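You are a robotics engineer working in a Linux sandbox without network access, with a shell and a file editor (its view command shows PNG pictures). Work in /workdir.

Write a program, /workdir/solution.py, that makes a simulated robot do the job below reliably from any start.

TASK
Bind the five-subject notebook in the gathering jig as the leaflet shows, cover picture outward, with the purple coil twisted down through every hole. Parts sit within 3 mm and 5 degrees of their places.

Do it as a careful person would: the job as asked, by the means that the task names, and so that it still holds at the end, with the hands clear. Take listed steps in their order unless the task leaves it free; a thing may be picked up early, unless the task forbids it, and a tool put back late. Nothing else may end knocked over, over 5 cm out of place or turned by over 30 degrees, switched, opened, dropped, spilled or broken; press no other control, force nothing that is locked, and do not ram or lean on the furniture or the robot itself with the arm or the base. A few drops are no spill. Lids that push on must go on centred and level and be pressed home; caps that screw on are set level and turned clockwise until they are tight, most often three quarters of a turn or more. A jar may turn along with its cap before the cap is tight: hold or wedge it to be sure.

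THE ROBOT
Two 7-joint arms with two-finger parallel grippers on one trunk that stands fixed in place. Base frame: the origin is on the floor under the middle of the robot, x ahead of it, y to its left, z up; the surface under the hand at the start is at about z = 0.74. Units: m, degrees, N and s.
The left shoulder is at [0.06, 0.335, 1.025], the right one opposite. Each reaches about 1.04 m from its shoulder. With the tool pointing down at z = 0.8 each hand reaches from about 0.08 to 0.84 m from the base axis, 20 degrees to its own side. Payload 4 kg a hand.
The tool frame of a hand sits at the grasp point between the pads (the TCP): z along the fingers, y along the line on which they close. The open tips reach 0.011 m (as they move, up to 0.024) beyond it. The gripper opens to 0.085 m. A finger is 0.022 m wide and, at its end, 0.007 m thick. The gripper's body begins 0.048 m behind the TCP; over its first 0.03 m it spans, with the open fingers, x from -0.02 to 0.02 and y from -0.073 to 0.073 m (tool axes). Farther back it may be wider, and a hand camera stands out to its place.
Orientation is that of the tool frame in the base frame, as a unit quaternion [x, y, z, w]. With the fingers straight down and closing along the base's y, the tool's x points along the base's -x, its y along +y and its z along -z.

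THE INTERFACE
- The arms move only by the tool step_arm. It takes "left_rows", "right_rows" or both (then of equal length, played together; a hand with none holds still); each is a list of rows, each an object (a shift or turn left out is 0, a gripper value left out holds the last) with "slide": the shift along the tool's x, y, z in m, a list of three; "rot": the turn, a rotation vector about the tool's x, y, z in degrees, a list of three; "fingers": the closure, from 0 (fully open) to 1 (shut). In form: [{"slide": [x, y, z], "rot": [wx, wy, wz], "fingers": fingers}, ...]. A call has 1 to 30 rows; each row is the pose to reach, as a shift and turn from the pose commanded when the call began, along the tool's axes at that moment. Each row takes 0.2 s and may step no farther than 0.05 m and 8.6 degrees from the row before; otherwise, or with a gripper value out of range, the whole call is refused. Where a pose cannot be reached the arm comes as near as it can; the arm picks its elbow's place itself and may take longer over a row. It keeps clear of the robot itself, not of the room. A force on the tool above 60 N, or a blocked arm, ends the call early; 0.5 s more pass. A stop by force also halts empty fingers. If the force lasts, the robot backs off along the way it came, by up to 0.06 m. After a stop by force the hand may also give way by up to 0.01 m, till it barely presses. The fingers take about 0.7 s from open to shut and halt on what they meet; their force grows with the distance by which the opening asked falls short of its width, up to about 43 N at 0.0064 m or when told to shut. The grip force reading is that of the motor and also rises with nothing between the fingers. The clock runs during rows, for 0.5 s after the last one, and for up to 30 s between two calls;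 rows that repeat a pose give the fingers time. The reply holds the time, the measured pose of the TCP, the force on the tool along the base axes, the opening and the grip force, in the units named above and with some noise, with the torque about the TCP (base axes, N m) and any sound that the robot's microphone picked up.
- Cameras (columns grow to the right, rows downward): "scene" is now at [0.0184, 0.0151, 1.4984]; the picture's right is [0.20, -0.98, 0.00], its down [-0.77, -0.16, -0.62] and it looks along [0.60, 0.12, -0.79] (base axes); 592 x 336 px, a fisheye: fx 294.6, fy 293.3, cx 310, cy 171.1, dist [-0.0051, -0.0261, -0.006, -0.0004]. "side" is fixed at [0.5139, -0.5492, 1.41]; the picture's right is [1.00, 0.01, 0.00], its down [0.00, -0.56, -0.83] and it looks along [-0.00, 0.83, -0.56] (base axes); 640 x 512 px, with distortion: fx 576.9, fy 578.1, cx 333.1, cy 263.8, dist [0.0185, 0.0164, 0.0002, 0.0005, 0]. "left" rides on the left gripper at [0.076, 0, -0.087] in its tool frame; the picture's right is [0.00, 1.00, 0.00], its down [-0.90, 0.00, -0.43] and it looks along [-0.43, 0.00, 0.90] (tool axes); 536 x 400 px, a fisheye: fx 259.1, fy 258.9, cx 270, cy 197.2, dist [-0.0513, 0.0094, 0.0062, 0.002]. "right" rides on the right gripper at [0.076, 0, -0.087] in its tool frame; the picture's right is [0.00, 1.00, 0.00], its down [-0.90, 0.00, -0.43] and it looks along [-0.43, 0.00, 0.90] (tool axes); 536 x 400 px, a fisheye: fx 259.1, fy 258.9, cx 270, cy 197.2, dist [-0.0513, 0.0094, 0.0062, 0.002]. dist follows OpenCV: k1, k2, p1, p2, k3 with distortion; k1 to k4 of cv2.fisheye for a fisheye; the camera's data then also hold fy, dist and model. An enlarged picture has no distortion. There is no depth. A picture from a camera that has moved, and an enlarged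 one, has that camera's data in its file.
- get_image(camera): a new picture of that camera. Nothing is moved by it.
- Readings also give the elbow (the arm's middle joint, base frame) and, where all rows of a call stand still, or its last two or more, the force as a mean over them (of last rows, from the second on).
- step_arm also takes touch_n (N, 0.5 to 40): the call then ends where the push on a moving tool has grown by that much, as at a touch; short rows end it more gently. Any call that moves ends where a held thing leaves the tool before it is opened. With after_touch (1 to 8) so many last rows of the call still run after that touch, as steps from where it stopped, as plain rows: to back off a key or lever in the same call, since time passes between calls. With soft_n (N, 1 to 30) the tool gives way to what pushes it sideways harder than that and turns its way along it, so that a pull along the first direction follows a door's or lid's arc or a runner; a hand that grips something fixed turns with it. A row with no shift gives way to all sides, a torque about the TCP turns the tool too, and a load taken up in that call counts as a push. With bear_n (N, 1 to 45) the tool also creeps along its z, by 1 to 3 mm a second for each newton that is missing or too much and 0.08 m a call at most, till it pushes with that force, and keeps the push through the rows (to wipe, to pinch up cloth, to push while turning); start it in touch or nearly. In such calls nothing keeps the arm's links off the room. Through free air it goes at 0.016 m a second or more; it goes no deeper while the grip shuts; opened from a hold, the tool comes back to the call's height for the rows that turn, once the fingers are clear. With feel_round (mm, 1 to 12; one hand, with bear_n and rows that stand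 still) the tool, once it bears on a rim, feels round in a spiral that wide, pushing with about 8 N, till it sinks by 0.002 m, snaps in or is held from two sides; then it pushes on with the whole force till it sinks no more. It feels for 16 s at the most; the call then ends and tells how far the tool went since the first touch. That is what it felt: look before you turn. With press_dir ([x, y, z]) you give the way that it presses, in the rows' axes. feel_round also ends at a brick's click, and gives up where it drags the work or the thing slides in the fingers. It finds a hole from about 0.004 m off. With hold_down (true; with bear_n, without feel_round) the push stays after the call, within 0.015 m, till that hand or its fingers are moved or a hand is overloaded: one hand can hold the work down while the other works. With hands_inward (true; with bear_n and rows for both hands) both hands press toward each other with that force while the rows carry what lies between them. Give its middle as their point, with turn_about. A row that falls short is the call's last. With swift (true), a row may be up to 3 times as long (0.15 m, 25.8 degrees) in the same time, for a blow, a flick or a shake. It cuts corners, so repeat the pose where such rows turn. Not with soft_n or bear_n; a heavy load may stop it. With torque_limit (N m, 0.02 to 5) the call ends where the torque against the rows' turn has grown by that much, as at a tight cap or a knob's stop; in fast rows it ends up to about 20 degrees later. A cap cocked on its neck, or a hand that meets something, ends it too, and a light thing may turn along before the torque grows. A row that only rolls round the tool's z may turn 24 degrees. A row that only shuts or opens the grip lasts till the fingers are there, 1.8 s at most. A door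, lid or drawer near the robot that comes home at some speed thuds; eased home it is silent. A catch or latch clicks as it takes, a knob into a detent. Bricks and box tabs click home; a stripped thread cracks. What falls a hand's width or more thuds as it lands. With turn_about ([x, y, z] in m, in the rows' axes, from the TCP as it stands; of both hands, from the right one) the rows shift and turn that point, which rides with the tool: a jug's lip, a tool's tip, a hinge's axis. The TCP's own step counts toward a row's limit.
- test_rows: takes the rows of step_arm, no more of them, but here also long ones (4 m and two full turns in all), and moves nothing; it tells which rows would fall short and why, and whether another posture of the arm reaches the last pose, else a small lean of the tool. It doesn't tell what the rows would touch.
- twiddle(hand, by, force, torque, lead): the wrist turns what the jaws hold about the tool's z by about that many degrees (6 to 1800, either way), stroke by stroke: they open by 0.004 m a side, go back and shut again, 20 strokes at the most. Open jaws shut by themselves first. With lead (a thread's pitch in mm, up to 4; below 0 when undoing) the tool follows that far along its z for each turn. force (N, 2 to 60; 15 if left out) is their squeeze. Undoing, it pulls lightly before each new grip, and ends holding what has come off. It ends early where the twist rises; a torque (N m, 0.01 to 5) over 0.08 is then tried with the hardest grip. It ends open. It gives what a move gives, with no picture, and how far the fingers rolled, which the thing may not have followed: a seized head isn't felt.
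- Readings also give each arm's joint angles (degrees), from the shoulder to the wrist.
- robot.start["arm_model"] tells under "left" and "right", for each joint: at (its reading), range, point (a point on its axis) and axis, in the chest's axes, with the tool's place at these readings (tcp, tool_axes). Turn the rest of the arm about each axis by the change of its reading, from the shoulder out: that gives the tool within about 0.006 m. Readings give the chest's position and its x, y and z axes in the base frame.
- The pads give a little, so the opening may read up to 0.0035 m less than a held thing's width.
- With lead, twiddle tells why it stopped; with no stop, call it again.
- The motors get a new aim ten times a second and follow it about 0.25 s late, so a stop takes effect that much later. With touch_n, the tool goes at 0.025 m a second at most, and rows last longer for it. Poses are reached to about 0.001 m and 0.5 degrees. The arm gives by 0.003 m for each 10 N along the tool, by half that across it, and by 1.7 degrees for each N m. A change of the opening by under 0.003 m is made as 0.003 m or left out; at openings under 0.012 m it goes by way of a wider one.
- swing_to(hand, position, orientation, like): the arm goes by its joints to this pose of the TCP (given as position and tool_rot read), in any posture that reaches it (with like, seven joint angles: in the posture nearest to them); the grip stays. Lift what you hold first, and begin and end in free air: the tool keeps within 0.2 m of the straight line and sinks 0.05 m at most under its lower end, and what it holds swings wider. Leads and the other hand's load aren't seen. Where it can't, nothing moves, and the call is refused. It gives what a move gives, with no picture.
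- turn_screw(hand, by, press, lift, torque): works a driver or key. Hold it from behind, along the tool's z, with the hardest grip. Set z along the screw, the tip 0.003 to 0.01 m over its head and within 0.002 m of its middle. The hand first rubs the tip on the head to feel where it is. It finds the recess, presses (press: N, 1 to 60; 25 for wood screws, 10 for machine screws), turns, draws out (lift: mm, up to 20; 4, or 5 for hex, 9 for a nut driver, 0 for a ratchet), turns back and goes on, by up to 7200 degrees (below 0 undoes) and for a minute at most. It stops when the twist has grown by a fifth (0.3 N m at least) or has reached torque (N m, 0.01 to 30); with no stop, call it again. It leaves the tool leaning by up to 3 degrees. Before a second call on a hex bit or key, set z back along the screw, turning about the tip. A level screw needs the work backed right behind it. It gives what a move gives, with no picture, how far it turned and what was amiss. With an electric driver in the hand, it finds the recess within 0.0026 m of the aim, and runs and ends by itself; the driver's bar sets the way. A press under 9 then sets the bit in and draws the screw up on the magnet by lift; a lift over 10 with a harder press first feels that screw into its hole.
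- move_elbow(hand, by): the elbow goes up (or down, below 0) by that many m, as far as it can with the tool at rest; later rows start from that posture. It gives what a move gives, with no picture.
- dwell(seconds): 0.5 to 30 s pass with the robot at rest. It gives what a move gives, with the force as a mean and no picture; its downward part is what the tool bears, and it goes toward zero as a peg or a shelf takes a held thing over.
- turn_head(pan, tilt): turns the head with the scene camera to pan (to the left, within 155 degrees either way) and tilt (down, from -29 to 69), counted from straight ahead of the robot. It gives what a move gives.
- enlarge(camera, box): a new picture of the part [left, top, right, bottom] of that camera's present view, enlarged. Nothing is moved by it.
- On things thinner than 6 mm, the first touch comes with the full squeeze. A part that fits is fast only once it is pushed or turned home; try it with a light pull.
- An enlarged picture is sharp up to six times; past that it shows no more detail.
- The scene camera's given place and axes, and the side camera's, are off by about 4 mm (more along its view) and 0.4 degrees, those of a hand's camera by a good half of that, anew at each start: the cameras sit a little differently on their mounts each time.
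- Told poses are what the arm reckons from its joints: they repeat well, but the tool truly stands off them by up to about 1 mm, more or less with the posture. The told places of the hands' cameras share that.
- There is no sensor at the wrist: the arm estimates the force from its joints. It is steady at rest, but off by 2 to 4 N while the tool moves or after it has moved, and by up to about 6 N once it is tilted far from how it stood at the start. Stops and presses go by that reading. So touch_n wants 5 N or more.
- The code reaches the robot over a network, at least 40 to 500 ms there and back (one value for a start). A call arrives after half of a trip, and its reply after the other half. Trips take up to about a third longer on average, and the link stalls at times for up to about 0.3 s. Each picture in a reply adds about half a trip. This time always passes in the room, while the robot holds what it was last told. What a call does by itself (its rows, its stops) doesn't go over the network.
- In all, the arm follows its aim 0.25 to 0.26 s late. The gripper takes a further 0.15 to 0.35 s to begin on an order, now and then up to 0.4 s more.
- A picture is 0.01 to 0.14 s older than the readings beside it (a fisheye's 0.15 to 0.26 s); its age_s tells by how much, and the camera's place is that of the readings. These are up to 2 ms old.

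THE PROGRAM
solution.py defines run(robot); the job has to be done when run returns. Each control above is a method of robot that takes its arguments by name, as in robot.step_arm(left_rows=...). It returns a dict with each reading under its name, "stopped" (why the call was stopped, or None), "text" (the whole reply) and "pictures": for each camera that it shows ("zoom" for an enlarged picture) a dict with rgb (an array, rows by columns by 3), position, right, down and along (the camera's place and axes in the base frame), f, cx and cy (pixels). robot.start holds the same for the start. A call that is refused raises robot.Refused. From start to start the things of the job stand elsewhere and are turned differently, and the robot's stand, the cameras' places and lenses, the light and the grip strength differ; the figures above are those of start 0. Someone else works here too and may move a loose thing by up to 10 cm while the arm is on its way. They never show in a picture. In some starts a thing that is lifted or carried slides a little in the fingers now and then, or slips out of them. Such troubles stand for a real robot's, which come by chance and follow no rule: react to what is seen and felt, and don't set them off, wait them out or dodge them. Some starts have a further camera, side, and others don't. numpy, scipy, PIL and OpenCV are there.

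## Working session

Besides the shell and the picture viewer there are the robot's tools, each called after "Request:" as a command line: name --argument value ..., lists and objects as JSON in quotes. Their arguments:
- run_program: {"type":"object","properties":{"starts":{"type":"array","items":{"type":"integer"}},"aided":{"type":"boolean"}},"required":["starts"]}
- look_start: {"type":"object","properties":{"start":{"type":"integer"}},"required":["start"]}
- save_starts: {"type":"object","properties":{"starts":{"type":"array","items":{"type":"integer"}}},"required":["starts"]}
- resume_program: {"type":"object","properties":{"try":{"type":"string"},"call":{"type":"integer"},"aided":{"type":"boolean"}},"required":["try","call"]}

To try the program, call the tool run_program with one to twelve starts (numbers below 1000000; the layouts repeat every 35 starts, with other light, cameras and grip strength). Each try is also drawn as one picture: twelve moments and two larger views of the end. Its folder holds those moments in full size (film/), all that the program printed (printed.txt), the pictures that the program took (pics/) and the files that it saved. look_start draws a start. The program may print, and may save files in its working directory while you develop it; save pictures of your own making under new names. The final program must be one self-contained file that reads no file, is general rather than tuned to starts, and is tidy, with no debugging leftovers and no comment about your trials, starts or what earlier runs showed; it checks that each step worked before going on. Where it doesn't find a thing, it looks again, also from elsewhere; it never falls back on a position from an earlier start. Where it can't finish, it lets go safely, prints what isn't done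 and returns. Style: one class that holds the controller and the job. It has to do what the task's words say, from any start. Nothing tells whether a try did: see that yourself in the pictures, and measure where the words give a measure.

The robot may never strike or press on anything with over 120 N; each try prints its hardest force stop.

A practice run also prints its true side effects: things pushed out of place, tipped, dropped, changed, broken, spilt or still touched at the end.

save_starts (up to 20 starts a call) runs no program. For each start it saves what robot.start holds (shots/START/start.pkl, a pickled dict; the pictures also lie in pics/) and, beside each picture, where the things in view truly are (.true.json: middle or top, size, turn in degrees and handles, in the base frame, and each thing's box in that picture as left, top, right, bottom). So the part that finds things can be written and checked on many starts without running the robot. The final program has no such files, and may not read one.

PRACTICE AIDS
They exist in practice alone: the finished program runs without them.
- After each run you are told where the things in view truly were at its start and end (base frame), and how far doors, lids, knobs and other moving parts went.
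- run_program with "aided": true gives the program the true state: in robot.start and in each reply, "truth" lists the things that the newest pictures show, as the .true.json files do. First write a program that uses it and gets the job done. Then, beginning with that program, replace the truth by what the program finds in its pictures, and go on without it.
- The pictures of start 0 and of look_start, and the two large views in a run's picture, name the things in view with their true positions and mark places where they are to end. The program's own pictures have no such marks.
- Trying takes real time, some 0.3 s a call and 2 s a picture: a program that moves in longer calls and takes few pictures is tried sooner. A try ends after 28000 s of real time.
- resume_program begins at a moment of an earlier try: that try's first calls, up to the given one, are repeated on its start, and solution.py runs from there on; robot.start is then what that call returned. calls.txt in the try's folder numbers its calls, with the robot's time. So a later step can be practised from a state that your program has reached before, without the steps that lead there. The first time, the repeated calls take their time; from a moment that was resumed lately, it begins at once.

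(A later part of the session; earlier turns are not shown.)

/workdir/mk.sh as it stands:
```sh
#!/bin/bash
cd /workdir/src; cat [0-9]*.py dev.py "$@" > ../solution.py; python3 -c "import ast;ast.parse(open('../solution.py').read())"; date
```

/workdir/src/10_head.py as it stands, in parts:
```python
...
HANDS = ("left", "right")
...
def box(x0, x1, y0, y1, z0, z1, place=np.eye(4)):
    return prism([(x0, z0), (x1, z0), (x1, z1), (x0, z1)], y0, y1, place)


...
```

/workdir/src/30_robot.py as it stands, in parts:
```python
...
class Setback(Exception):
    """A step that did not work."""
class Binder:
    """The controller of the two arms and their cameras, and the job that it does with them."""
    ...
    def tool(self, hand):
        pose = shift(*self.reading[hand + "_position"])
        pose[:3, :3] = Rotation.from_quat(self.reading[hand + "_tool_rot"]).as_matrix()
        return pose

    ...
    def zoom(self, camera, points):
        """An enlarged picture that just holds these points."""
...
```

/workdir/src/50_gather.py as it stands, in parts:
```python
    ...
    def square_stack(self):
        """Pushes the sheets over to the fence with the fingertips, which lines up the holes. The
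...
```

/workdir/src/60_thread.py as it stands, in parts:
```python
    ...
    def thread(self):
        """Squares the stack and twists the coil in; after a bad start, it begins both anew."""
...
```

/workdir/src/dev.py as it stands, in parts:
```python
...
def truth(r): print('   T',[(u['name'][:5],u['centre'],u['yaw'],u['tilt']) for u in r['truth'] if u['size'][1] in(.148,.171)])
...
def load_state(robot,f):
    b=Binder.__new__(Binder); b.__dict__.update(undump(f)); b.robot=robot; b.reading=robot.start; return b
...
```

```bash
cd /workdir && cat src/50_gather.py src/55_coil.py
```

```text
    # ------------------------------------------------------------ gathering the sheets

    @staticmethod
    def way_out(place, tilt):
        """The poses that a sheet would have in the hand: twice above the rack, then where it is
        gripped, and on its way up. Tilting it forward spares the arm some reach."""
        gripped = place @ turn(y=-min(tilt / 5, 6))
        above = [gripped @ shift(x, 0, HEIGHT + z) @ turn(y=-tilt * share) @ shift(z=-HEIGHT)
                 for x, z, share in ((-0.02, 0.09, 0.5), (0, 0.03, 0.25))]
        return above + [gripped, gripped @ shift(z=0.018) @ turn(y=-tilt / 8),
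                        gripped @ shift(0.001, 0, 0.06) @ turn(y=-tilt / 4),
                        place @ shift(-0.02, 0, 0.185) @ turn(y=-tilt)]

    def way_in(self, name, hand, tilt, lean):
        """The poses of a sheet from high above the pocket down the face of the stack, then those of
        the hand's retreat. While the pocket has play, it is set down with its top held forward,
        which leaves room for the rear finger; the last ones are let go with it above the stack."""
        face = -sum(THICKNESS[other] for other in self.gathered) - 0.0007
        play = POCKET_DEPTH + face - THICKNESS[name]
        most = max((tilt - 10) / 4, 6.5 * (play > 0.007))
        low = BITE + (-0.0105 if play > 0.007 else 0.003 + 0.011 * abs(np.sin(np.radians(lean))))

        def tilt_at(z):
            return min(most, 0.75 * np.degrees(np.arctan2(play, FRONT_WALL - 0.008 - z)))

        last = min(6.5, tilt_at(low))
        return [self.jigs[hand] @ POCKET @ shift(x, 0.002, z) @ turn(y=-angle) for x, z, angle in (
            (-0.04, 0.175, tilt), (face - 0.003, 0.085, most + 3), (face, 0.066, most),
            (face, 0.04, tilt_at(0.04)), (face, low, last),
            (face - 0.025 * np.radians(last), low + 0.025, last), (-0.01, 0.13, tilt))]

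    def plan_sheet(self, name, place):
        """Chooses the hand, its posture, its grasp and the tilt with which a sheet is carried, and
        the lean of that grasp in the sheet's plane; None where it is out of reach."""
        leans = (0, 5, 10, 15, 22, 30, 45, 60, -15, -30, -45, -60)
        options = sorted(itertools.product(HANDS, leans, (1, -1), (15, 30, 45)),
                         key=lambda option: abs(option[1]) + option[3])
        limits = ((0.012, 0.715), (0.005, 0.729))
        for limit, (hand, lean, camera_side, tilt) in itertools.product(limits, options):
            grasp = (shift(-THICKNESS[name] / 2, 0, HEIGHT - BITE) @ turn(x=-lean)
                     @ frame((0, 0, TIP), (0, camera_side, 0), (0, 0, -1)))
            if lean * camera_side < 20:
                poses = self.way_out(place, tilt) + self.way_in(name, hand, tilt, lean)
                joints = self.plan(hand, [pose @ grasp for pose in poses], 0.042, (name, "stack"),
                                   *limit)
                if joints is not None:
                    print('plan',name,hand,lean,camera_side,tilt,np.degrees(joints).round()) #dev
                    return hand, joints, grasp, tilt, lean
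        return None

    def grip_sheet(self, name, place, hand, joints, grasp, tilt):
        """Grips a sheet by its top edge, looking at it twice on the way down. Returns where it
        stood, or None where it has to be tried anew."""
        self.park(HANDS[hand == "left"])
        self.travel(hand, joints)
        self.grip(hand, 0.042)
        above = self.aim[hand]
        for step, options in ((1, {}), (2, {"step": 0.005, "touch_n": 8})):
            earlier, place = place, self.find_sheet(name, hand)
            distance, angle = apart(earlier, place)
            if distance > 0.008 or angle > 5 or not self.move(
                    hand, self.way_out(place, tilt)[step] @ grasp, **options):
                break
        else:
            self.grip(hand, 0)
            show(self,hand,'shut') #dev
            if 0.001 < self.opening(hand) < 0.004:
                return place
            self.grip(hand, 0.042)
        print("MISSED",name); show(self,hand,"missed") #dev
        self.move(hand, above)
        return None

    def draw_rack(self, side):
        """Draws a rack a little nearer by the foremost of its sheets."""
        name = min((name for name in self.waiting if self.waiting[name][0] == side),
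                   key=self.waiting.get)
        place = self.find_sheet(name)
        plan = self.plan_sheet(name, place)
        length = min(0.025, 0.047 - self.drawn[side])
        if plan is None or length < 0.012:
            raise Setback("the %s rack is out of reach" % side)
        hand, joints, grasp, tilt, _ = plan
        place = self.grip_sheet(name, place, hand, joints, grasp, tilt)
        if place is not None:
            earlier = self.racks[side]
            pull = shift(*(-length * earlier[:3, 0]))
            tipped = place @ turn(y=-6) @ grasp
            self.move(hand, tipped, pull @ tipped, step=0.003, touch_n=12)
            show(self,hand,'pulled') #dev
            pull = shift(*(self.aim[hand] - tipped)[:3, 3] + 0.006 * earlier[:3, 0])
            self.place_rack(side, pull @ earlier)
            self.move(hand, pull @ place @ turn(y=-3) @ grasp, step=0.005)
            self.grip(hand, 0.042)
            self.move(hand, *[pull @ pose @ grasp for pose in self.way_out(place, tilt)[1::-1]])
            self.park(hand)
            self.find_sheet(name)
            self.drawn[side] += apart(earlier, self.racks[side])[0]
            print('DRAWN',round(self.drawn[side],4)) #dev

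    def take_sheet(self, name):
        """Lifts a sheet out of its rack and carries it over the jig. Returns the hand, the grasp,
        the tilt and the lean, or None where it has to be tried anew."""
        place = self.find_sheet(name)
        plan = self.plan_sheet(name, place)
        if plan is None:
            return self.draw_rack(self.waiting[name][0])
        hand, joints, grasp, tilt, lean = plan
        place = self.grip_sheet(name, place, hand, joints, grasp, tilt)
        if place is None:
            return None
        poses = [pose @ grasp for pose in
                 self.way_out(place, tilt)[2:] + self.way_in(name, hand, tilt, lean)[:2]]
        rows = (between(poses[0], poses[1:2], 0.006, 7) + between(poses[1], poses[2:3], 0.015, 7)
                + between(poses[2], poses[3:], 0.03, 7) + poses[-1:])
        if self.follow(hand, rows) and self.opening(hand) > 0.001:
            return hand, grasp, tilt, lean
        print("LOST",name); show(self,hand,"lost"); print(self.reading['text'][:300]); self.truth(); self.note([self.zoom('scene',box(.4,.8,-.15,.52,.74,.9)),self.look(hand)],[]) #dev
        self.grip(hand, 0.042)
        self.move(hand, shift(z=max(0, 1.0 - self.aim[hand][2, 3])) @ self.aim[hand])
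        return None

    def see_held(self, name, hand, grasp):
        """Measures how a sheet hangs in the fingers, and gives the tool's pose in its axes."""
        form = joined((SHEETS[name], inv(grasp)))
        shot = self.zoom("scene", moved(self.tool(hand), form["points"]))
        guesses = [body(form, self.tool(hand) @ shift(z=z) @ turn(y=swung), (3, 0.3, 3, 1, 4, 1))
                   for z in (0, 0.005, 0.01, 0.015) for swung in (0, -4, 4)]
        sheet = best_fit([shot], guesses, [body(JIG, self.jig)], (8, 5, 3, 2, 1.2, 0.8))[0]
        print(' held',mm(inv(self.tool(hand))@sheet['pose']),'%.2f'%sheet['support']); self.note([shot],[sheet]) #dev
        if sheet["support"] < 0.35:
            return grasp
        return grasp @ inv(sheet["pose"]) @ self.tool(hand)

    def put_sheet(self, name, hand, grasp, tilt, lean):
        """Lets a sheet down into the pocket, in front of the others."""
        above, over, mouth, inside, down, off, away = self.way_in(name, hand, tilt, lean)
        for again in range(3):
            if again:
                self.move(hand, self.aim[hand] @ inv(grasp) @ shift(z=0.02) @ grasp, over @ grasp,
                          step=0.01)
            grasp = self.see_held(name, hand, grasp)
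            self.move(hand, over @ grasp, step=0.01)
            self.move(hand, mouth @ grasp, inside @ grasp, down @ grasp, step=0.005, touch_n=8)
            show(self,hand,'in %.1f'%(1000*apart(self.aim[hand], down @ grasp)[0])) #dev
            if apart(self.aim[hand], down @ grasp)[0] < 0.004:
                break
        self.grip(hand, 0.013)
        self.move(hand, self.aim[hand] @ inv(down @ grasp) @ off @ grasp, step=0.01)
        self.move(hand, away @ grasp)
        del self.waiting[name]
        self.gathered.append(name)
        for _ in range(3):
            if self.see_stack()[4] > -np.radians(5):
                return
            before, near = [shift(x) @ down @ shift(z=-0.012) @ grasp for x in (-0.055, -0.002)]
            self.move(hand, shift(z=0.07) @ before, before, opening=0)
            self.move(hand, near, step=0.005, touch_n=8)
            self.move(hand, before, shift(z=0.07) @ before, away @ grasp)
        raise Setback("the %s sheet does not lie against the others" % name)

    def see_stack(self):
        """How far the front sheet is off its place in the pocket, as the scene camera sees it."""
        name = self.gathered[-1]
        place = self.jig @ POCKET @ shift(-sum(THICKNESS[other] for other in self.gathered[:-1]))
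        for hand in HANDS + (None,):
            shot = self.zoom("scene", moved(place, box(-0.04, 0, -0.06, 0.08, 0, 0.17)))
            guesses = [body(SHEETS[name], place @ shift(y=y) @ turn(y=-tilt), (1, 5, 1, 1, 3, 1))
                       for y in (0.002, 0.008, 0.014, 0.02) for tilt in (-3, 2, 8, 14)]
            sheet = next((sheet for sheet in best_fit([shot], guesses, [body(JIG, self.jig)])
                          if self.looks_like(name, shot, sheet["pose"], self.gathered)), None)
            if sheet: print(' stack',mm(inv(place)@sheet['pose']),'%.2f'%sheet['support'],(colour_of(shot,sheet['pose'])-self.colours[name]).round(2)) #dev
            self.note([shot],[sheet] if sheet else []); self.truth() #dev
            if sheet and sheet["support"] > 0.5:
                return untwist(inv(place) @ sheet["pose"])
            if hand:
                self.park(hand)
        raise Setback("the %s sheet is not seen in the pocket" % name)

    def gather(self):
        for name in ORDER:
            for _ in range(8):
                plan = self.take_sheet(name)
                if plan:
                    break
            else:
                raise Setback("the %s sheet could not be taken" % name)
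            self.put_sheet(name, *plan)

    def plan_tamp(self):
        """A posture above the stack's left edge, and the tool's pose with the shut fingertips on
        that edge, in the axes of the pocket."""
        for lean, camera_side in itertools.product((25, 35, 18), (1, -1)):
            tool = (shift(-STACK / 2, WIDTH / 2, 0.05) @ turn(x=-lean)
                    @ frame((0, 0.011, TIP), (0, camera_side, 0), (0, 0, -1)))
            poses = [self.jig @ POCKET @ shift(*offset) @ tool for offset in (
                (0, 0.04, 0.11), (0, 0.028, 0), (0.005, 0, 0), (-0.005, 0, 0))]
            joints = self.plan("left", poses, 0, ("stack", "jig"), 0.002)
            if joints is not None:
                print('tamp',lean,camera_side) #dev
                return joints, tool
        raise Setback("there is no room to square the stack")

    def square_stack(self):
        """Pushes the sheets over to the fence with the fingertips, which lines up the holes. The
        first push feels for the fence; the others stop just short, as squeezed sheets spring out."""
        self.park("right")
        joints, tool = self.plan_tamp()
        pocket = self.jig @ POCKET
        for _ in range(5):
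            self.travel("left", joints)
            self.grip("left", 0)
            above, home = self.aim["left"], None
            for x in (0, 0.005, -0.005):
                beside = pocket @ shift(x, 0.028) @ tool
                self.move("left", beside, step=0.02, touch_n=8)
                self.move("left", pocket @ shift(x, 0.003) @ tool, step=0.004, touch_n=8)
                if home is None:
                    self.move("left", pocket @ shift(x, -0.002) @ tool, step=0.0005, touch_n=5)
                    home = (inv(pocket) @ self.tool("left") - tool)[1, 3] + 0.0007
                    self.move("left", pocket @ shift(x, 0.003) @ tool, step=0.0005)
                else:
                    self.move("left", pocket @ shift(x, home) @ tool, step=0.0005, touch_n=5)
                    print('tamp at',round(1000*home,2),round(1000*(inv(pocket) @ self.tool("left") - tool)[1, 3],2)) #dev
                self.move("left", beside, step=0.01)
                self.truth() #dev
            self.move("left", above, step=0.02)
            if self.see_edge() < 0.0013:
                return
            print('AGAIN tamp') #dev
        raise Setback("the stack could not be squared")

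    def see_edge(self):
        """How far the sheet that is most out of line stands off the fence."""
        edge = self.jig @ POCKET @ shift(-STACK / 2, WIDTH / 2)
        self.look_from("left", [self.viewpoint(moved(edge, (0, 0, 0.1)), 0.25, 0, dip, roll)
                                for dip in (30, 40) for roll in (0, 60, -60, 180)])
        shot = self.zoom("left", moved(edge, box(0, 0, -0.11, 0.04, -0.03, HEIGHT)))
        jig = body(JIG, self.jig, (2, 2, 2, 0.3, 0.3, 0.3))
        fit([shot], [jig], (4, 3, 2, 1.2, 0.8, 0.6), [body(sheet_shape(STACK), self.jig @ POCKET)])
        edge = jig["pose"] @ inv(self.jig) @ edge
        print('edgejig',mm(inv(self.jig)@jig['pose']),round(jig['support'],2)) #dev
        offsets = np.arange(-0.003, 0.027, 0.0002)
        grid = np.array([[(0, y, z) for y in offsets] for z in np.linspace(0.065, 0.135, 30)])
        tone = sampled(shot["tones"], pixels(shot, moved(inv(shot["eye"]) @ edge, grid)))
        change = np.median(np.linalg.norm(tone[:, 2:] - tone[:, :-2], axis=2), axis=0)
        peaks = (change[1:-1] > 0.07) & (change[1:-1] >= np.maximum(change[:-2], change[2:]))
        print('edge',(1000*offsets[2:-2][peaks]).round(1),change[1:-1][peaks].round(2),round(np.median(change),3)); self.note([shot],[jig]) #dev
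        return offsets[2:-2][peaks].max() if peaks.any() else np.inf

    # ------------------------------------------------------------ bringing the coil

    def find_coil(self, hand=None):
        """Measures how the coil stands on its peg, with the scene camera and that of a hand."""
        for _ in range(3):
            foot = self.racks["left"] @ PEG
            shots = self.views(moved(foot, box(-0.03, 0.03, -0.03, 0.03, 0, 0.18)), hand)
            guesses = [body(COIL, foot @ shift(0, y / 1000) @ turn(x, lean), (2, 2, 0.5, 2, 2, 15))
                       for x, y, lean in itertools.product((-2, 0, 2), (-3, 3), (-4, -2, 0, 2))]
            coil = best_fit(shots, guesses)[0]
            print(' coil',hand,mm(inv(foot)@coil['pose']),np.round(sorted(g['support'] for g in guesses)[::-3],2)); self.note(shots,[coil]); self.log.append(dict(coil=shots,foot=foot,pose=coil['pose'])) #dev
            if coil["support"] > (0.3 if hand else 0.55):
                self.coil = coil["pose"]
                return
            self.search_rack("left", (), self.racks["left"][:3, 3])
        raise Setback("the coil is not on its peg")

    def holds_coil(self):
        return COIL_GRIP + 0.0005 < self.opening("left") < COIL_GRIP + 0.006

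    def coil_way(self, azimuth, tilt):
        """The left tool's poses from before the coil, with it up off the peg, to above the spine."""
        grasp = coil_grasp(COIL_LENGTH - 0.028, azimuth, tilt)
        places = [self.coil, self.coil @ shift(z=0.1)]
        places += [self.spine @ shift(*offset) @ track(0) for offset in LIFTS]
        return [self.coil @ grasp @ shift(z=-0.08)] + [place @ grasp for place in places]

    def take_coil(self):
        """Lifts the coil off its peg and holds it above the spine; tells whether that worked."""
        self.find_coil()
        for reach, tilt, azimuth in itertools.product((0.705, 0.725), (30, 40, 20),
                                                      (-190, -130, -160, -220)):
            way = self.coil_way(azimuth, tilt)
            down = [self.spine @ track(phase) @ coil_grasp(COIL_LENGTH - 0.028, azimuth, tilt)
                    for phase in np.linspace(0, -250 - azimuth, 5)]
            joints = self.plan("left", way + down, 0.05, ("coil", "stack"), reach=reach)
            if joints is not None and joints[3] < np.radians(130):
                break
        else:
            raise Setback("the coil is out of reach")
        print('take coil',tilt,azimuth,np.degrees(joints).round()) #dev
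        self.travel("left", joints)
        self.grip("left", 0.055)
        before, earlier = self.aim["left"], self.coil
        self.find_coil("left")
        if apart(earlier, self.coil)[0] > 0.01:
            return False
        _, gripped, lifted, beside, above = self.coil_way(azimuth, tilt)
        if self.move("left", gripped, step=0.008, touch_n=8):
            self.grip("left", COIL_GRIP)
            show(self,'left','coil') #dev
            if (self.holds_coil() and self.move("left", lifted, step=0.01)
                    and self.move("left", beside, above, step=0.02)):
                self.stood, self.coil = self.coil, None
                self.azimuth, self.phase, self.lean = azimuth, 0, shift(*LIFTS[-1])
                return True
        print('LOST coil',self.reading['stopped']); show(self,'left'); self.truth(); self.note([self.zoom('scene',box(.4,.8,-.15,.52,.74,.9)),self.look('left')],[]) #dev
        self.grip("left", 0.055)
        self.move("left", self.aim["left"] @ shift(z=-0.06))
        return False

    def hold_pose(self):
        """The right tool's pose with its fingers round the coil, just above the stack."""
        return self.seen @ coil_grasp(0.172, -125, 82, -1) @ shift(z=-0.003)

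    def anchor(self, form, span, least):
        """Fixes the spine for the right camera by a thing beside it, which is given in the spine's
        axes and looked for within that span. Tells whether it had at least that support."""
        shot, form = self.look("right"), dict(form, solids=BOOK["solids"])
        offsets = lattice(0.001, span, span, span)
        scores, guesses = agreement(shot, body(form, self.seen), offsets), []
        for _ in range(10):
            best = offsets[scores.argmax()]
            scores[np.linalg.norm(offsets - best, axis=1) < 0.0012] = -1
            guesses.append(body(form, shift(*best) @ self.seen, (1, 1, 1, 0.4, 0.4, 0.4)))
        thing = best_fit([shot], guesses, reaches=(1.2, 1.2, 0.8, 0.6))[0]
        self.sup=[g['support'] for g in guesses]; print('anchor',mm(inv(self.seen)@thing['pose']),'%.2f'%thing['support']); self.note([shot],[thing]) #dev
        if thing["support"] > least:
            self.seen = thing["pose"]
        return thing["support"] > least

    def anchor_on_cover(self, span):
        form = joined((SHEETS["cover"], COVER_PLACE @ shift(y=0.0009)))
        if not any(self.anchor(form, span + 0.002 * again, 0.8 - 0.1 * again) for again in range(3)):
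            raise Setback("the cover's holes are not seen")

    def anchor_on_jig(self):
        self.anchor(joined((JIG, inv(POCKET @ SPINE))), 0.003, 0.6)

    def stack_body(self):
        return body(sheet_shape(STACK - 0.0025), self.seen @ inv(SPINE))

    def jig_body(self):
        return body(JIG, self.seen @ inv(POCKET @ SPINE))

    def start_coil(self):
        """Sets the coil on the spine with its tip just behind the top hole, and the right hand
        round it."""
        self.stroke, self.drifts = (-130, -250), {}
        self.spine, self.seen = (self.jigs[hand] @ POCKET @ SPINE for hand in HANDS)
        ready = shift(0, -0.03, 0.06) @ self.hold_pose() @ shift(z=-0.12)
        way = [self.hold_pose() @ shift(z=-0.05), self.hold_pose()] + self.stop_way()
        postures = [joints for joints in self.postures("right", ready) if self.play("right", joints, way)]
        if not postures:
            raise Setback("the right hand cannot reach the spine")
        self.park("left")
        self.travel("right", min(postures, key=lambda joints: abs(joints[6]) + 0.3 * abs(joints[2])))
        print('right',self.reading['right_joint angles']) #dev
        self.move("right", way[0], opening=0.055)
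        self.anchor_on_cover(0.009)
        if not any(self.take_coil() for _ in range(5)):
            raise Setback("the coil could not be taken")
        self.gauge(wide=True)
        lifted = self.lean @ track(self.phase)
        self.phase = (self.phase + 35) % 360 - 35
        self.lean = lifted @ inv(track(self.phase))
        self.sweep(0, shift(z=0.012))
        self.move("right", self.hold_pose(), step=0.015)
        self.steadying = True
        self.anchor_on_cover(0.003)
        self.move("right", self.hold_pose(), opening=0.036)
        self.gauge(wide=True)
        self.sweep(0, shift(z=0.005))
        self.sweep(0, np.eye(4))
```

Request:
resume_program --try "runs/036_start85" --call 208 --aided true

```text
start 85: the program crashed; ended at 403 s after 0 calls; force stops 0; side effects: none; picture: runs/037_start85/film.png
truly, at the start (base frame, m): back board middle [0.565, -0.031, 0.829], turned -71.0 degrees; punched section middle [0.667, 0.408, 0.829], turned -75.0 degrees; punched section middle [0.681, 0.01, 0.829], turned -71.0 degrees; punched section middle [0.547, 0.377, 0.829], turned -75.0 degrees; punched section middle [0.506, -0.052, 0.829], turned -71.0 degrees; punched section middle [0.623, -0.011, 0.829], turned -71.0 degrees; front cover middle [0.608, 0.392, 0.829], turned -75.0 degrees; short binding coil middle [0.474, 0.357, 0.837], turned -76.0 degrees; collating rack middle [0.568, 0.382, 0.78], turned -75.0 degrees; sample board middle [0.463, -0.178, 0.755], turned -90.0 degrees; collating rack middle [0.585, -0.024, 0.77], turned -71.0 degrees
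truly, at the end (base frame, m): back board middle [0.57, 0.19, 0.843], turned -91.0 degrees; punched section middle [0.568, 0.189, 0.843], turned -91.0 degrees; punched section middle [0.565, 0.189, 0.844], turned -91.0 degrees; punched section middle [0.563, 0.189, 0.844], turned -91.0 degrees; punched section middle [0.561, 0.19, 0.845], turned -91.0 degrees; punched section middle [0.558, 0.189, 0.845], turned -91.0 degrees; front cover middle [0.556, 0.19, 0.845], turned -91.0 degrees; short binding coil middle [0.474, 0.357, 0.837], turned -76.0 degrees; collating rack middle [0.568, 0.382, 0.78], turned -75.0 degrees; sample board middle [0.463, -0.342, 0.755], turned -91.0 degrees; collating rack middle [0.585, -0.024, 0.77], turned -71.0 degrees; sample board middle [0.463, -0.26, 0.755], turned -90.0 degrees; back cover middle [0.433, -0.47, 0.774], turned 180.0 degrees; cover rest middle [0.433, -0.47, 0.747], turned -90.0 degrees; leaflet middle [0.87, 0.192, 0.873], turned -88.0 degrees; sample board middle [0.463, -0.178, 0.755], turned -90.0 degrees
Traceback (most recent call last):
  File "solution.py", line 1662, in run
    try: b.thread()
         ~~~~~~~~^^
  File "solution.py", line 1533, in thread
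    keep(self,'square_stack') #dev
    ~~~~^^^^^^^^^^^^^^^^^^^^^
  File "solution.py", line 1649, in keep
    b.last={k:v for k,v in b.reading.items() if k not in('pictures','truth')}; save_state(b,name+'.pkl'); print('saved',name,b.reading['time_s'])
                                                                               ~~~~~~~~~~^^^^^^^^^^^^^^^
  File "solution.py", line 1637, in save_state
    def save_state(b,name='state.pkl'): dump(name,{k:v for k,v in b.__dict__.items() if k not in('robot','reading')})
                                        ~~~~^^^^^^^^^^^^^^^^^^^^^^^^^^^^^^^^^^^^^^^^^^^^^^^^^^^^^^^^^^^^^^^^^^^^^^^^^
  File "solution.py", line 1598, in dump
    pickle.dump(strip(obj),open(name,'wb'))
    ~~~~~~~~~~~^^^^^^^^^^^^^^^^^^^^^^^^^^^^
AttributeError: Can't get local object 'run.<locals>.sweep'
```

```bash
cd /workdir && cat > src/z2.py <<'E'

def run(robot):
    b=load_state(robot,'/workdir/runs/036_start85/square_stack.pkl'); b.aim={h:b.tool(h) for h in HANDS}; b.stood=None
    real=Binder.sweep; state={'n':0}; sq=Binder.square_stack
    def sweep(b,by,aim):
        if by>0 and b.phase<-400 and not state['n']:
            state['n']=1; raise Setback('forced')
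        if state['n'] and by>0 and b.phase<-800: raise SystemError('enough')
        return real(b,by,aim)
    def square(b):
        if state['n']: b.truth(); b.note([b.zoom('scene',box(.4,.8,-.15,.52,.74,.9))],[]); sq(b)
    Binder.sweep=sweep; Binder.square_stack=square
    try: b.thread()
    except SystemError: b.truth()
E
./mk.sh z2.py
```

```text
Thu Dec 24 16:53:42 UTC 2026
```

Request:
resume_program --try "runs/036_start85" --call 208 --aided true

```text
start 85: the program ran to its end; ended at 877 s after 254 calls; force stops 0; side effects: nb coil is still touched; picture: runs/038_start85/film.png
truly, at the start (base frame, m): back board middle [0.565, -0.031, 0.829], turned -71.0 degrees; punched section middle [0.667, 0.408, 0.829], turned -75.0 degrees; punched section middle [0.681, 0.01, 0.829], turned -71.0 degrees; punched section middle [0.547, 0.377, 0.829], turned -75.0 degrees; punched section middle [0.506, -0.052, 0.829], turned -71.0 degrees; punched section middle [0.623, -0.011, 0.829], turned -71.0 degrees; front cover middle [0.608, 0.392, 0.829], turned -75.0 degrees; short binding coil middle [0.474, 0.357, 0.837], turned -76.0 degrees; collating rack middle [0.568, 0.382, 0.78], turned -75.0 degrees; sample board middle [0.463, -0.178, 0.755], turned -90.0 degrees; collating rack middle [0.585, -0.024, 0.77], turned -71.0 degrees
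truly, at the end (base frame, m): back board middle [0.57, 0.194, 0.844], turned -90.0 degrees; punched section middle [0.568, 0.192, 0.844], turned -90.0 degrees; punched section middle [0.566, 0.191, 0.844], turned -90.0 degrees; punched section middle [0.563, 0.19, 0.844], turned -90.0 degrees; punched section middle [0.561, 0.19, 0.845], turned -90.0 degrees; punched section middle [0.558, 0.19, 0.845], turned -90.0 degrees; front cover middle [0.556, 0.191, 0.845], turned -90.0 degrees; short binding coil middle [0.586, 0.247, 0.976], turned 169.0 degrees; collating rack middle [0.567, 0.382, 0.78], turned -76.0 degrees; leaflet middle [0.87, 0.192, 0.873], turned -88.0 degrees; collating rack middle [0.585, -0.024, 0.77], turned -71.0 degrees
AGAIN coil forced 531.1
```

```bash
cd /workdir && cut -c1-190 runs/038_start85/log.txt | grep -v '^   \[n' | head -120
```

```text
saved square_stack 402.6
right [-9.9, 55.9, -69.9, 122.8, -6.5, -44.1, -132.0]
anchor [-5.04  2.02  1.1   0.25  0.18  0.02] 0.92
 coil None [ 2.17 -1.13  0.11 -0.26 -2.76 12.4 ] [0.85 0.82 0.79 0.64 0.39 0.32 0.27 0.22]
take coil 30 -130 [  37.   19.   14.  109.   31.   60. -118.]
 coil left [ 3.69  2.22  0.1  -0.02 -2.63  6.88] [0.52 0.51 0.44 0.39 0.31 0.29 0.24 0.21]
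coil l 437.3 [0.4707, 0.3558, 0.8986] F [3.3, 1.3, 3.6] T [-0.33, 0.34, 0.2] w 0.0296 j7 -117.3 
     0 az -130 coil [-1.1  0.5 12.   0.1 -0.2] 0.98 cover [0.2 2.5 0.2] 1.00 lag 0 F [1.3, -0.6, 2.4] w 0.0296 t 443.6
     0 az -130 coil [-0.4  0.6 11.5 -0.2  0.2] 0.97 cover [0.2 2.4 0.2] 0.99 lag 0 F [1.3, -1.4, 2.5] w 0.0296 t 445.9
anchor [-0.26  0.74 -0.19 -0.11  0.11 -0.33] 0.95
     0 az -130 coil [-0.6 -1.3 11.3  0.   0.3] 0.94 cover [0.6 1.1 0.1] 0.94 lag 0 F [1.8, -0.6, 2.8] w 0.0296 t 449.4
     0 az -130 coil [-0.3  0.2  5.5 -0.2  0.2] 0.97 cover [0.5 1.1 0.1] 0.96 lag 0 F [2.6, 0.7, 2.0] w 0.0292 t 451.6
     0 az -130 coil [-0.1 -0.6  0.1 -0.1  0.1] 0.92 cover [0.6 1.1 0.1] 0.93 lag 0 F [2.2, 2.6, 3.0] w 0.0292 t 453.5
saved start_coil 453.5
   -29 az -160 coil [ 0.4  0.2 -0.3  0.1 -0.3] 0.95 cover [0.5 1.  0.1] 0.94 lag 0 F [0.9, -2.0, 2.8] w 0.0292 t 456.2
   T b(-1.1 1.1 -0.5|-1 80) p(-3.0 0.1 -0.8|-1 80) p(-6.2 0.1 -0.4|-1 80) p(-8.1 0.1 -0.7|-1 80) p(-10.3 1.1 -0.1|-1 80) p(-13.2 0.1 -0.6|-1 80) f(-15.2 1.1 -0.9|-1 80) s(-7.8 57.1 152.7|-35
saved p0 456.2
   -59 az -190 coil [ 0.4  0.6  0.3  0.1 -0.2] 0.96 cover [0.6 1.  0.2] 0.93 lag 0 F [1.2, -0.6, -0.3] w 0.0292 t 459.1
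   -89 az -220 coil [ 0.7  0.6  0.3  0.1 -0.3] 0.96 cover [0.4 0.9 0.1] 0.95 lag 0 F [1.4, 0.3, -0.6] w 0.0292 t 461.8
  -119 az -250 coil [-0.7  1.9  0.5  0.4  0.1] 0.96 cover [0.3 1.  0.2] 0.97 lag 0 F [-0.6, -1.3, -1.6] w 0.0292 t 464.5
regrip 0.3094 15.0 [-20.9, 36.2, -28.2, 64.7, -11.7, 81.0, 66.5]
  -119 az -130 coil [-1.5  2.6  0.9  0.6  0.3] 0.94 cover [0.4 1.4 0.1] 0.92 lag 0 F [1.4, -0.2, 0.3] w 0.0296 t 478.7
  -149 az -160 coil [ 0.1  0.3  0.1  0.2 -0.1] 0.95 cover [0.4 1.3 0.1] 0.96 lag 0 F [2.6, -1.1, 0.1] w 0.0296 t 481.3
  -183 az -190 coil [ 0.2 -0.2  1.1  0.2 -0.3] 0.95 cover [0.3 1.6 0.2] 0.96 lag -3 F [1.9, 0.3, 0.5] w 0.0296 t 484.0
  -213 az -220 coil [0.3 0.4 0.5 0.1 0. ] 0.92 cover [0.4 1.8 0. ] 0.98 lag 0 F [0.2, 0.0, 1.3] w 0.0296 t 486.6
  -243 az -250 coil [ 0.2  1.2  1.1  0.4 -0.1] 0.97 cover [0.3 1.6 0.1] 0.97 lag 0 F [2.2, 0.9, -1.4] w 0.0296 t 489.3
regrip 0.3061 15.0 [-9.5, 39.5, -23.9, 53.3, 0.5, 92.9, 58.5]
  -243 az -130 coil [-0.3  2.1  0.7  0.6 -0.1] 0.98 cover [0.2 2.  0. ] 0.92 lag 0 F [1.7, 0.6, -0.1] w 0.03 t 503.1
  -273 az -160 coil [ 0.5  0.4  1.2 -0.  -0.4] 0.95 cover [0.2 1.7 0.1] 0.95 lag 0 F [2.3, 0.1, 1.9] w 0.0296 t 505.8
  -303 az -190 coil [-0.   0.1  1.7  0.3 -0.2] 0.95 cover [0.2 1.7 0.2] 0.96 lag 0 F [-0.1, -0.4, 1.3] w 0.0296 t 508.4
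  -333 az -220 coil [-0.4  1.   0.4  0.2  0. ] 0.96 cover [0.1 1.7 0.2] 0.95 lag 0 F [1.2, -2.8, 0.7] w 0.0296 t 511.1
  -363 az -250 coil [-1.1 -0.1  1.1  0.4  0.2] 0.93 cover [0.1 1.7 0.2] 0.96 lag 0 F [2.2, 1.0, 0.9] w 0.0296 t 513.8
regrip 0.3029 15.0 [-8.9, 39.4, -23.1, 54.1, 0.3, 92.3, 58.6]
  -363 az -130 coil [-2.7  1.5  0.8  0.9  0.7] 0.97 cover [0.5 1.9 0.1] 0.95 lag 0 F [1.9, 0.6, 0.9] w 0.0296 t 527.7
  -423 az -190 coil [ 0.9  0.3  1.1 -0.1 -0.5] 0.94 cover [0.1 2.1 0.1] 0.97 lag 0 F [1.7, -2.1, 0.4] w 0.0296 t 531.1
AGAIN coil forced 531.1
  -363 az -130 coil [ 0.4  0.   0.5 -0.1 -0.1] 0.96 cover [0.4 1.5 0.2] 0.96 lag 0 F [1.6, 0.0, 0.5] w 0.0296 t 534.6
regrip 0.3029 15.0 [18.1, 35.4, 8.1, 57.6, 5.4, 89.6, -60.8]
  -363 az -250 coil [-2.   2.6  0.   0.2  0.3] 0.95 cover [0.2 1.6 0.1] 0.97 lag 0 F [2.3, 0.0, -0.4] w 0.0296 t 548.2
  -303 az -190 coil [-1.2  0.4  0.8 -0.2  0.3] 0.94 cover [0.3 1.5 0.2] 0.97 lag 0 F [3.9, -0.7, -0.4] w 0.0296 t 551.6
  -243 az -130 coil [-0.5  1.   0.4 -0.3  0.2] 0.93 cover [0.2 1.6 0.2] 0.97 lag 0 F [0.8, 1.1, 2.4] w 0.0296 t 555.1
regrip 0.3061 15.0 [19.6, 36.1, 9.6, 56.1, 6.4, 91.0, -60.8]
  -243 az -250 coil [-1.9  2.6  0.5  0.   0.1] 0.93 cover [0.3 1.6 0.2] 0.94 lag 0 F [1.9, -0.8, 0.3] w 0.0296 t 568.6
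  -183 az -190 coil [-0.8  0.7  0.9  0.   0.3] 0.93 cover [0.2 1.4 0.2] 0.96 lag 0 F [1.0, 0.3, 0.4] w 0.0296 t 572.1
  -123 az -130 coil [-0.2  0.8  0.1 -0.2 -0.2] 0.92 cover [0.2 1.7 0.2] 0.97 lag 0 F [1.5, 1.5, 2.7] w 0.0296 t 575.5
regrip 0.3093 15.0 [19.8, 35.9, 10.5, 56.0, 5.6, 91.1, -60.4]
  -123 az -250 coil [-1.8  2.  -0.  -0.   0.1] 0.92 cover [0.2 1.3 0.3] 0.97 lag 0 F [0.8, -1.6, -2.9] w 0.0296 t 589.5
   -63 az -190 coil [-1.4  1.6  1.  -0.   0.4] 0.93 cover [0.2 1.5 0.2] 0.96 lag 0 F [1.6, -0.9, 0.9] w 0.0292 t 593.0
    -3 az -130 coil [-1.4  0.7 -0.5 -0.1  0.4] 0.93 cover [0.4 1.7 0.1] 0.97 lag 0 F [2.8, 0.5, 0.8] w 0.0292 t 596.4
   T b(-1.1 2.1 -0.5|0 80) p(-3.0 1.1 -0.8|0 80) p(-5.2 0.1 -0.2|0 80) p(-8.1 0.1 -0.7|0 80) p(-10.3 0.1 -0.1|0 80) p(-13.2 0.1 -0.6|0 80) f(-15.2 1.1 -0.9|0 80)
tamp 25 1
   T b(-1.1 2.1 -0.5|0 80) p(-3.0 0.1 -0.8|0 80) p(-5.2 23.1 -0.2|0 80) p(-8.1 1.1 -0.7|0 80) p(-10.3 0.1 -0.1|0 80) p(-13.2 0.1 -0.6|0 80) f(-15.2 1.1 -0.9|0 80)
tamp at 0.57 0.96
   T b(-1.1 1.1 -0.5|0 80) p(-3.0 0.1 -0.8|0 80) p(-5.2 1.1 -0.2|0 80) p(-8.1 1.1 -0.7|0 80) p(-10.3 0.1 -0.1|0 80) p(-13.2 0.1 -0.6|0 80) f(-15.2 1.1 -0.9|0 80)
tamp at 0.57 0.28
   T b(-1.1 1.1 -0.5|0 80) p(-3.0 0.1 -0.8|0 80) p(-5.2 1.1 -0.2|0 80) p(-8.1 1.1 -0.7|0 80) p(-10.3 0.1 -0.1|0 80) p(-13.2 0.1 -0.6|0 80) f(-15.2 1.1 -0.9|0 80)
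edgejig [-1.17  1.58  0.34  0.1   0.01  0.03] 0.83
edge [0.4] [0.35] 0.008
saved square_stack 667.5
right [-9.7, 55.4, -69.5, 122.7, -6.7, -44.0, -132.5]
anchor [-5.66  2.18  0.79  0.27  0.24  0.09] 0.89
 coil None [ 1.22 -1.39  0.11 -0.1  -2.58 -3.37] [0.84 0.79 0.66 0.63 0.41 0.35 0.29 0.23]
take coil 30 -130 [  39.   13.   16.  118.   37.   51. -109.]
 coil left [ 4.    1.78 -0.1  -0.39 -1.92  1.59] [0.58 0.53 0.5  0.46 0.32 0.29 0.27 0.23]
coil l 702.4 [0.4725, 0.3572, 0.8981] F [1.1, -0.4, 3.4] T [0.06, 0.43, 0.19] w 0.0296 j7 -112.5 
     0 az -130 coil [-1.7 -0.1 12.4  0.1 -0.5] 0.98 cover [0.4 2.6 0.5] 0.97 lag 0 F [2.2, 1.2, 3.2] w 0.0296 t 708.8
     0 az -130 coil [-0.1  1.1 11.6  0.4  0. ] 0.97 cover [0.4 2.7 0.4] 0.99 lag 0 F [1.2, 0.1, 2.7] w 0.0296 t 711.0
anchor [-0.39  0.17  0.39 -0.23  0.25 -0.  ] 0.96
     0 az -130 coil [-0.2 -0.5 10.7  0.6 -0.2] 0.96 cover [ 0.6  1.4 -0.1] 0.97 lag 0 F [1.1, 0.0, 2.7] w 0.0296 t 714.5
     0 az -130 coil [ 0.1 -0.2  5.8 -0.1  0.4] 0.98 cover [ 0.6  1.6 -0.1] 0.97 lag 0 F [1.6, 0.8, 5.5] w 0.0296 t 716.6
     0 az -130 coil [ 0.2 -0.2  0.3  0.  -0.2] 0.93 cover [ 0.6  1.3 -0. ] 0.97 lag 0 F [0.6, -1.1, 4.4] w 0.0296 t 718.5
saved start_coil 718.5
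   -29 az -160 coil [ 0.3  1.1  0.2  0.1 -0.3] 0.95 cover [0.6 1.3 0. ] 0.98 lag 0 F [2.5, -0.3, 2.0] w 0.0296 t 721.1
   T b(-1.1 1.1 -0.5|0 80) p(-3.0 0.1 -0.8|0 80) p(-5.2 1.1 -0.2|0 80) p(-8.1 1.1 -0.7|0 80) p(-10.3 0.1 -0.1|0 80) p(-13.2 0.1 -0.6|0 80) f(-15.2 1.1 -0.9|0 80) s(-7.0 58.1 153.8|-14 80)
saved p0 721.1
   -59 az -190 coil [-0.2  0.4  0.1  0.3 -0.1] 0.95 cover [ 0.4  1.2 -0. ] 0.96 lag 0 F [2.3, -2.3, 0.5] w 0.0296 t 724.0
   -89 az -220 coil [-0.7  1.4 -0.   0.6  0.1] 0.98 cover [ 0.5  1.2 -0. ] 0.97 lag 0 F [1.8, -0.5, -0.4] w 0.0296 t 726.7
  -119 az -250 coil [-0.2  0.3  0.2 -0.1 -0. ] 0.93 cover [ 0.5  1.3 -0.1] 0.97 lag 0 F [2.4, -2.9, 0.3] w 0.0296 t 729.4
regrip 0.3094 15.0 [-20.2, 36.2, -27.2, 64.6, -12.3, 81.2, 66.7]
  -119 az -130 coil [-0.   1.4 -0.4  0.4 -0.2] 0.97 cover [ 0.6  1.3 -0.3] 0.98 lag 0 F [1.5, 1.4, 0.7] w 0.0292 t 743.6
  -142 az -160 coil [-1.   0.2  0.8  0.2  0.1] 0.91 cover [ 0.5  1.3 -0.3] 0.96 lag 7 F [2.1, 0.0, 0.7] w 0.0292 t 746.3
  -172 az -190 coil [ 0.5  1.7  0.4  0.5 -0.2] 0.97 cover [ 0.6  1.7 -0.3] 0.96 lag 0 F [1.9, -0.2, 0.0] w 0.0292 t 749.0
  -202 az -220 coil [-0.8  0.6  0.3  0.2 -0. ] 0.91 cover [ 0.5  1.5 -0.3] 0.96 lag 0 F [3.0, -0.5, 1.1] w 0.0292 t 751.6
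  -232 az -250 coil [-0.7  0.6  1.2  0.3  0.1] 0.92 cover [-0.6  2.4 -0.3] 0.93 lag 0 F [0.0, -1.5, -0.8] w 0.0292 t 754.3
regrip 0.3064 15.0 [-8.5, 39.4, -21.6, 52.9, -1.3, 93.4, 59.5]
  -232 az -130 coil [-1.6  1.9  1.2  0.7  0.1] 0.95 cover [ 0.7  2.4 -0.2] 0.94 lag 0 F [2.4, 1.9, 1.1] w 0.03 t 768.0
  -262 az -160 coil [ 0.5 -0.   0.8  0.2 -0.2] 0.93 cover [ 0.5  2.3 -0.3] 0.96 lag 0 F [2.8, 0.8, -0.8] w 0.0296 t 770.7
  -292 az -190 coil [ 0.6  0.3  1.4  0.1 -0.3] 0.94 cover [-0.8  2.5 -0.3] 0.95 lag 0 F [-0.7, -1.3, -2.2] w 0.0296 t 773.4
  -322 az -220 coil [-0.8  0.2  1.2  0.2  0.2] 0.91 cover [ 0.4  1.8 -0.2] 0.94 lag 0 F [1.1, -1.3, 0.3] w 0.0296 t 776.0
  -352 az -250 coil [-0.5  1.7  0.8  0.6 -0. ] 0.94 cover [ 0.4  1.8 -0.3] 0.97 lag 0 F [2.3, 0.1, 0.0] w 0.0296 t 778.6
regrip 0.3032 15.0 [-9.1, 39.3, -23.3, 54.2, 0.4, 92.1, 58.7]
  -352 az -130 coil [-1.8  3.2  0.6  1.   0.4] 0.96 cover [ 0.7  2.2 -0.3] 0.95 lag 0 F [1.3, 1.5, 1.6] w 0.03 t 792.4
  -382 az -160 coil [ 1.8  0.9  1.2  0.5 -0.7] 0.96 cover [ 0.6  2.  -0.2] 0.97 lag 0 F [2.0, -0.2, 1.3] w 0.0296 t 795.0
  -442 az -220 coil [-0.   0.1  1.7  0.4 -0.1] 0.93 cover [ 0.1  2.5 -0.3] 0.93 lag 0 F [1.8, -1.1, 2.0] w 0.0296 t 798.5
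  -472 az -250 coil [-0.2  1.6  0.5  0.4  0.1] 0.96 cover [ 0.4  2.3 -0.3] 0.95 lag 0 F [3.2, -0.2, -0.9] w 0.0296 t 801.1
regrip 0.2999 15.0 [-8.7, 39.9, -22.5, 53.7, 0.0, 92.8, 58.9]
  -472 az -130 coil [-0.7  2.2  0.8  0.5  0.2] 0.95 cover [ 0.7  2.5 -0.1] 0.96 lag 0 F [0.6, -0.8, 0.0] w 0.0292 t 814.9
  -532 az -190 coil [ 0.6 -0.1  1.3  0.2 -0.4] 0.93 cover [-0.1  2.4 -0.1] 0.97 lag 0 F [2.5, -0.1, -0.5] w 0.0292 t 818.3
  -592 az -250 coil [ 0.2  1.2  0.4  0.4 -0.1] 0.95 cover [ 0.6  2.6 -0.1] 0.97 lag 0 F [0.7, -2.0, -1.1] w 0.0292 t 821.7
regrip 0.2967 15.0 [-9.1, 39.0, -22.2, 55.8, -0.6, 90.8, 59.6]
  -592 az -130 coil [-0.1  1.8  0.4  0.8 -0. ] 0.96 cover [ 0.7  2.2 -0. ] 0.97 lag 0 F [0.9, 0.4, -0.6] w 0.03 t 835.5
  -652 az -190 coil [ 1.2  0.4  0.6 -0.  -0.5] 0.93 cover [ 0.6  2.4 -0.1] 0.98 lag 0 F [2.3, 1.2, 0.5] w 0.0296 t 838.9
  -712 az -250 coil [-0.3  0.8  1.7  0.4 -0.1] 0.95 cover [ 0.2  2.1 -0.1] 0.94 lag 0 F [1.8, -1.9, -1.4] w 0.0296 t 842.3
regrip 0.2935 15.0 [-8.6, 38.9, -21.6, 55.9, -0.6, 90.7, 59.3]
  -712 az -130 coil [-1.1  2.8  1.4  1.2  0. ] 0.98 cover [ 0.5  2.3 -0.1] 0.97 lag 0 F [2.7, 0.1, -0.1] w 0.03 t 855.9
  -772 az -190 coil [ 0.4  0.5  0.2  0.3 -0.1] 0.93 cover [ 0.7  2.5 -0.2] 0.95 lag 0 F [1.4, 0.7, -0.1] w 0.0296 t 859.4
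  -832 az -250 coil [ 0.4  0.2  1.3  0.1 -0.2] 0.95 cover [-1.   3.1 -0.1] 0.95 lag 0 F [0.9, -0.8, 0.5] w 0.0296 t 862.8
regrip 0.2903 15.0 [-9.4, 39.7, -23.2, 55.9, 0.1, 90.8, 59.2]
  -832 az -130 coil [-1.2  1.5  0.8  0.5  0.5] 0.97 cover [ 0.5  2.9 -0.2] 0.95 lag 0 F [1.5, -0.4, -0.1] w 0.0296 t 876.5
   T b(-1.2 5.1 0.5|0 80) p(-3.2 3.1 0.2|0 80) p(-5.2 2.1 -0.2|0 80) p(-8.1 1.1 -0.7|0 80) p(-10.3 1.1 -0.1|0 80) p(-13.2 1.1 -0.6|0 80) f(-15.2 2.1 -0.9|0 80) s(-8.4 58.1 133.3|259 91)
```

View /workdir/runs/038_start85/film.png

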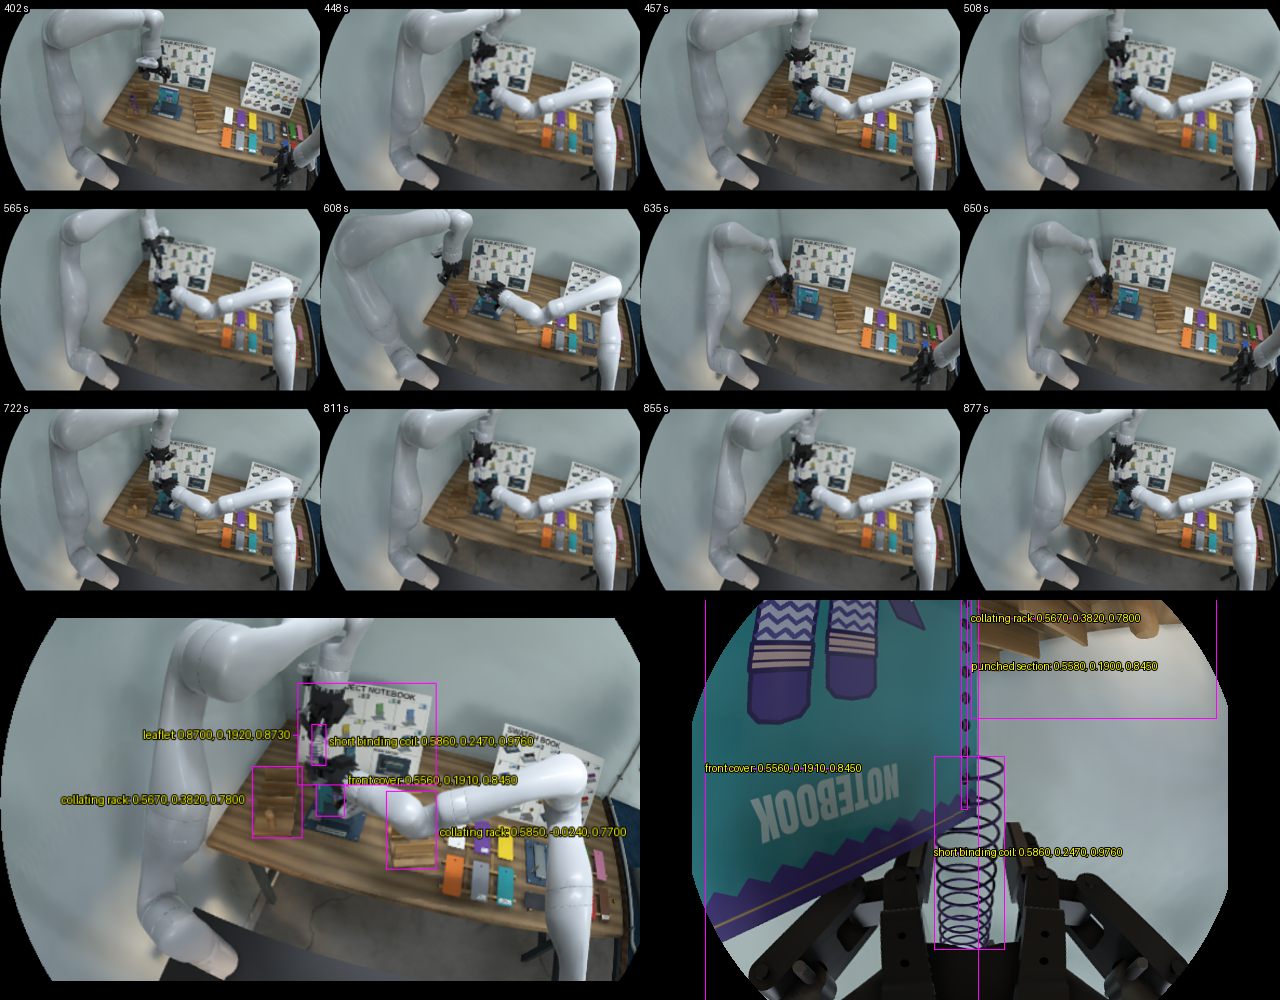

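```bash
cd /workdir && ./mk.sh
```

```text
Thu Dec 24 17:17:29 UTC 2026
```

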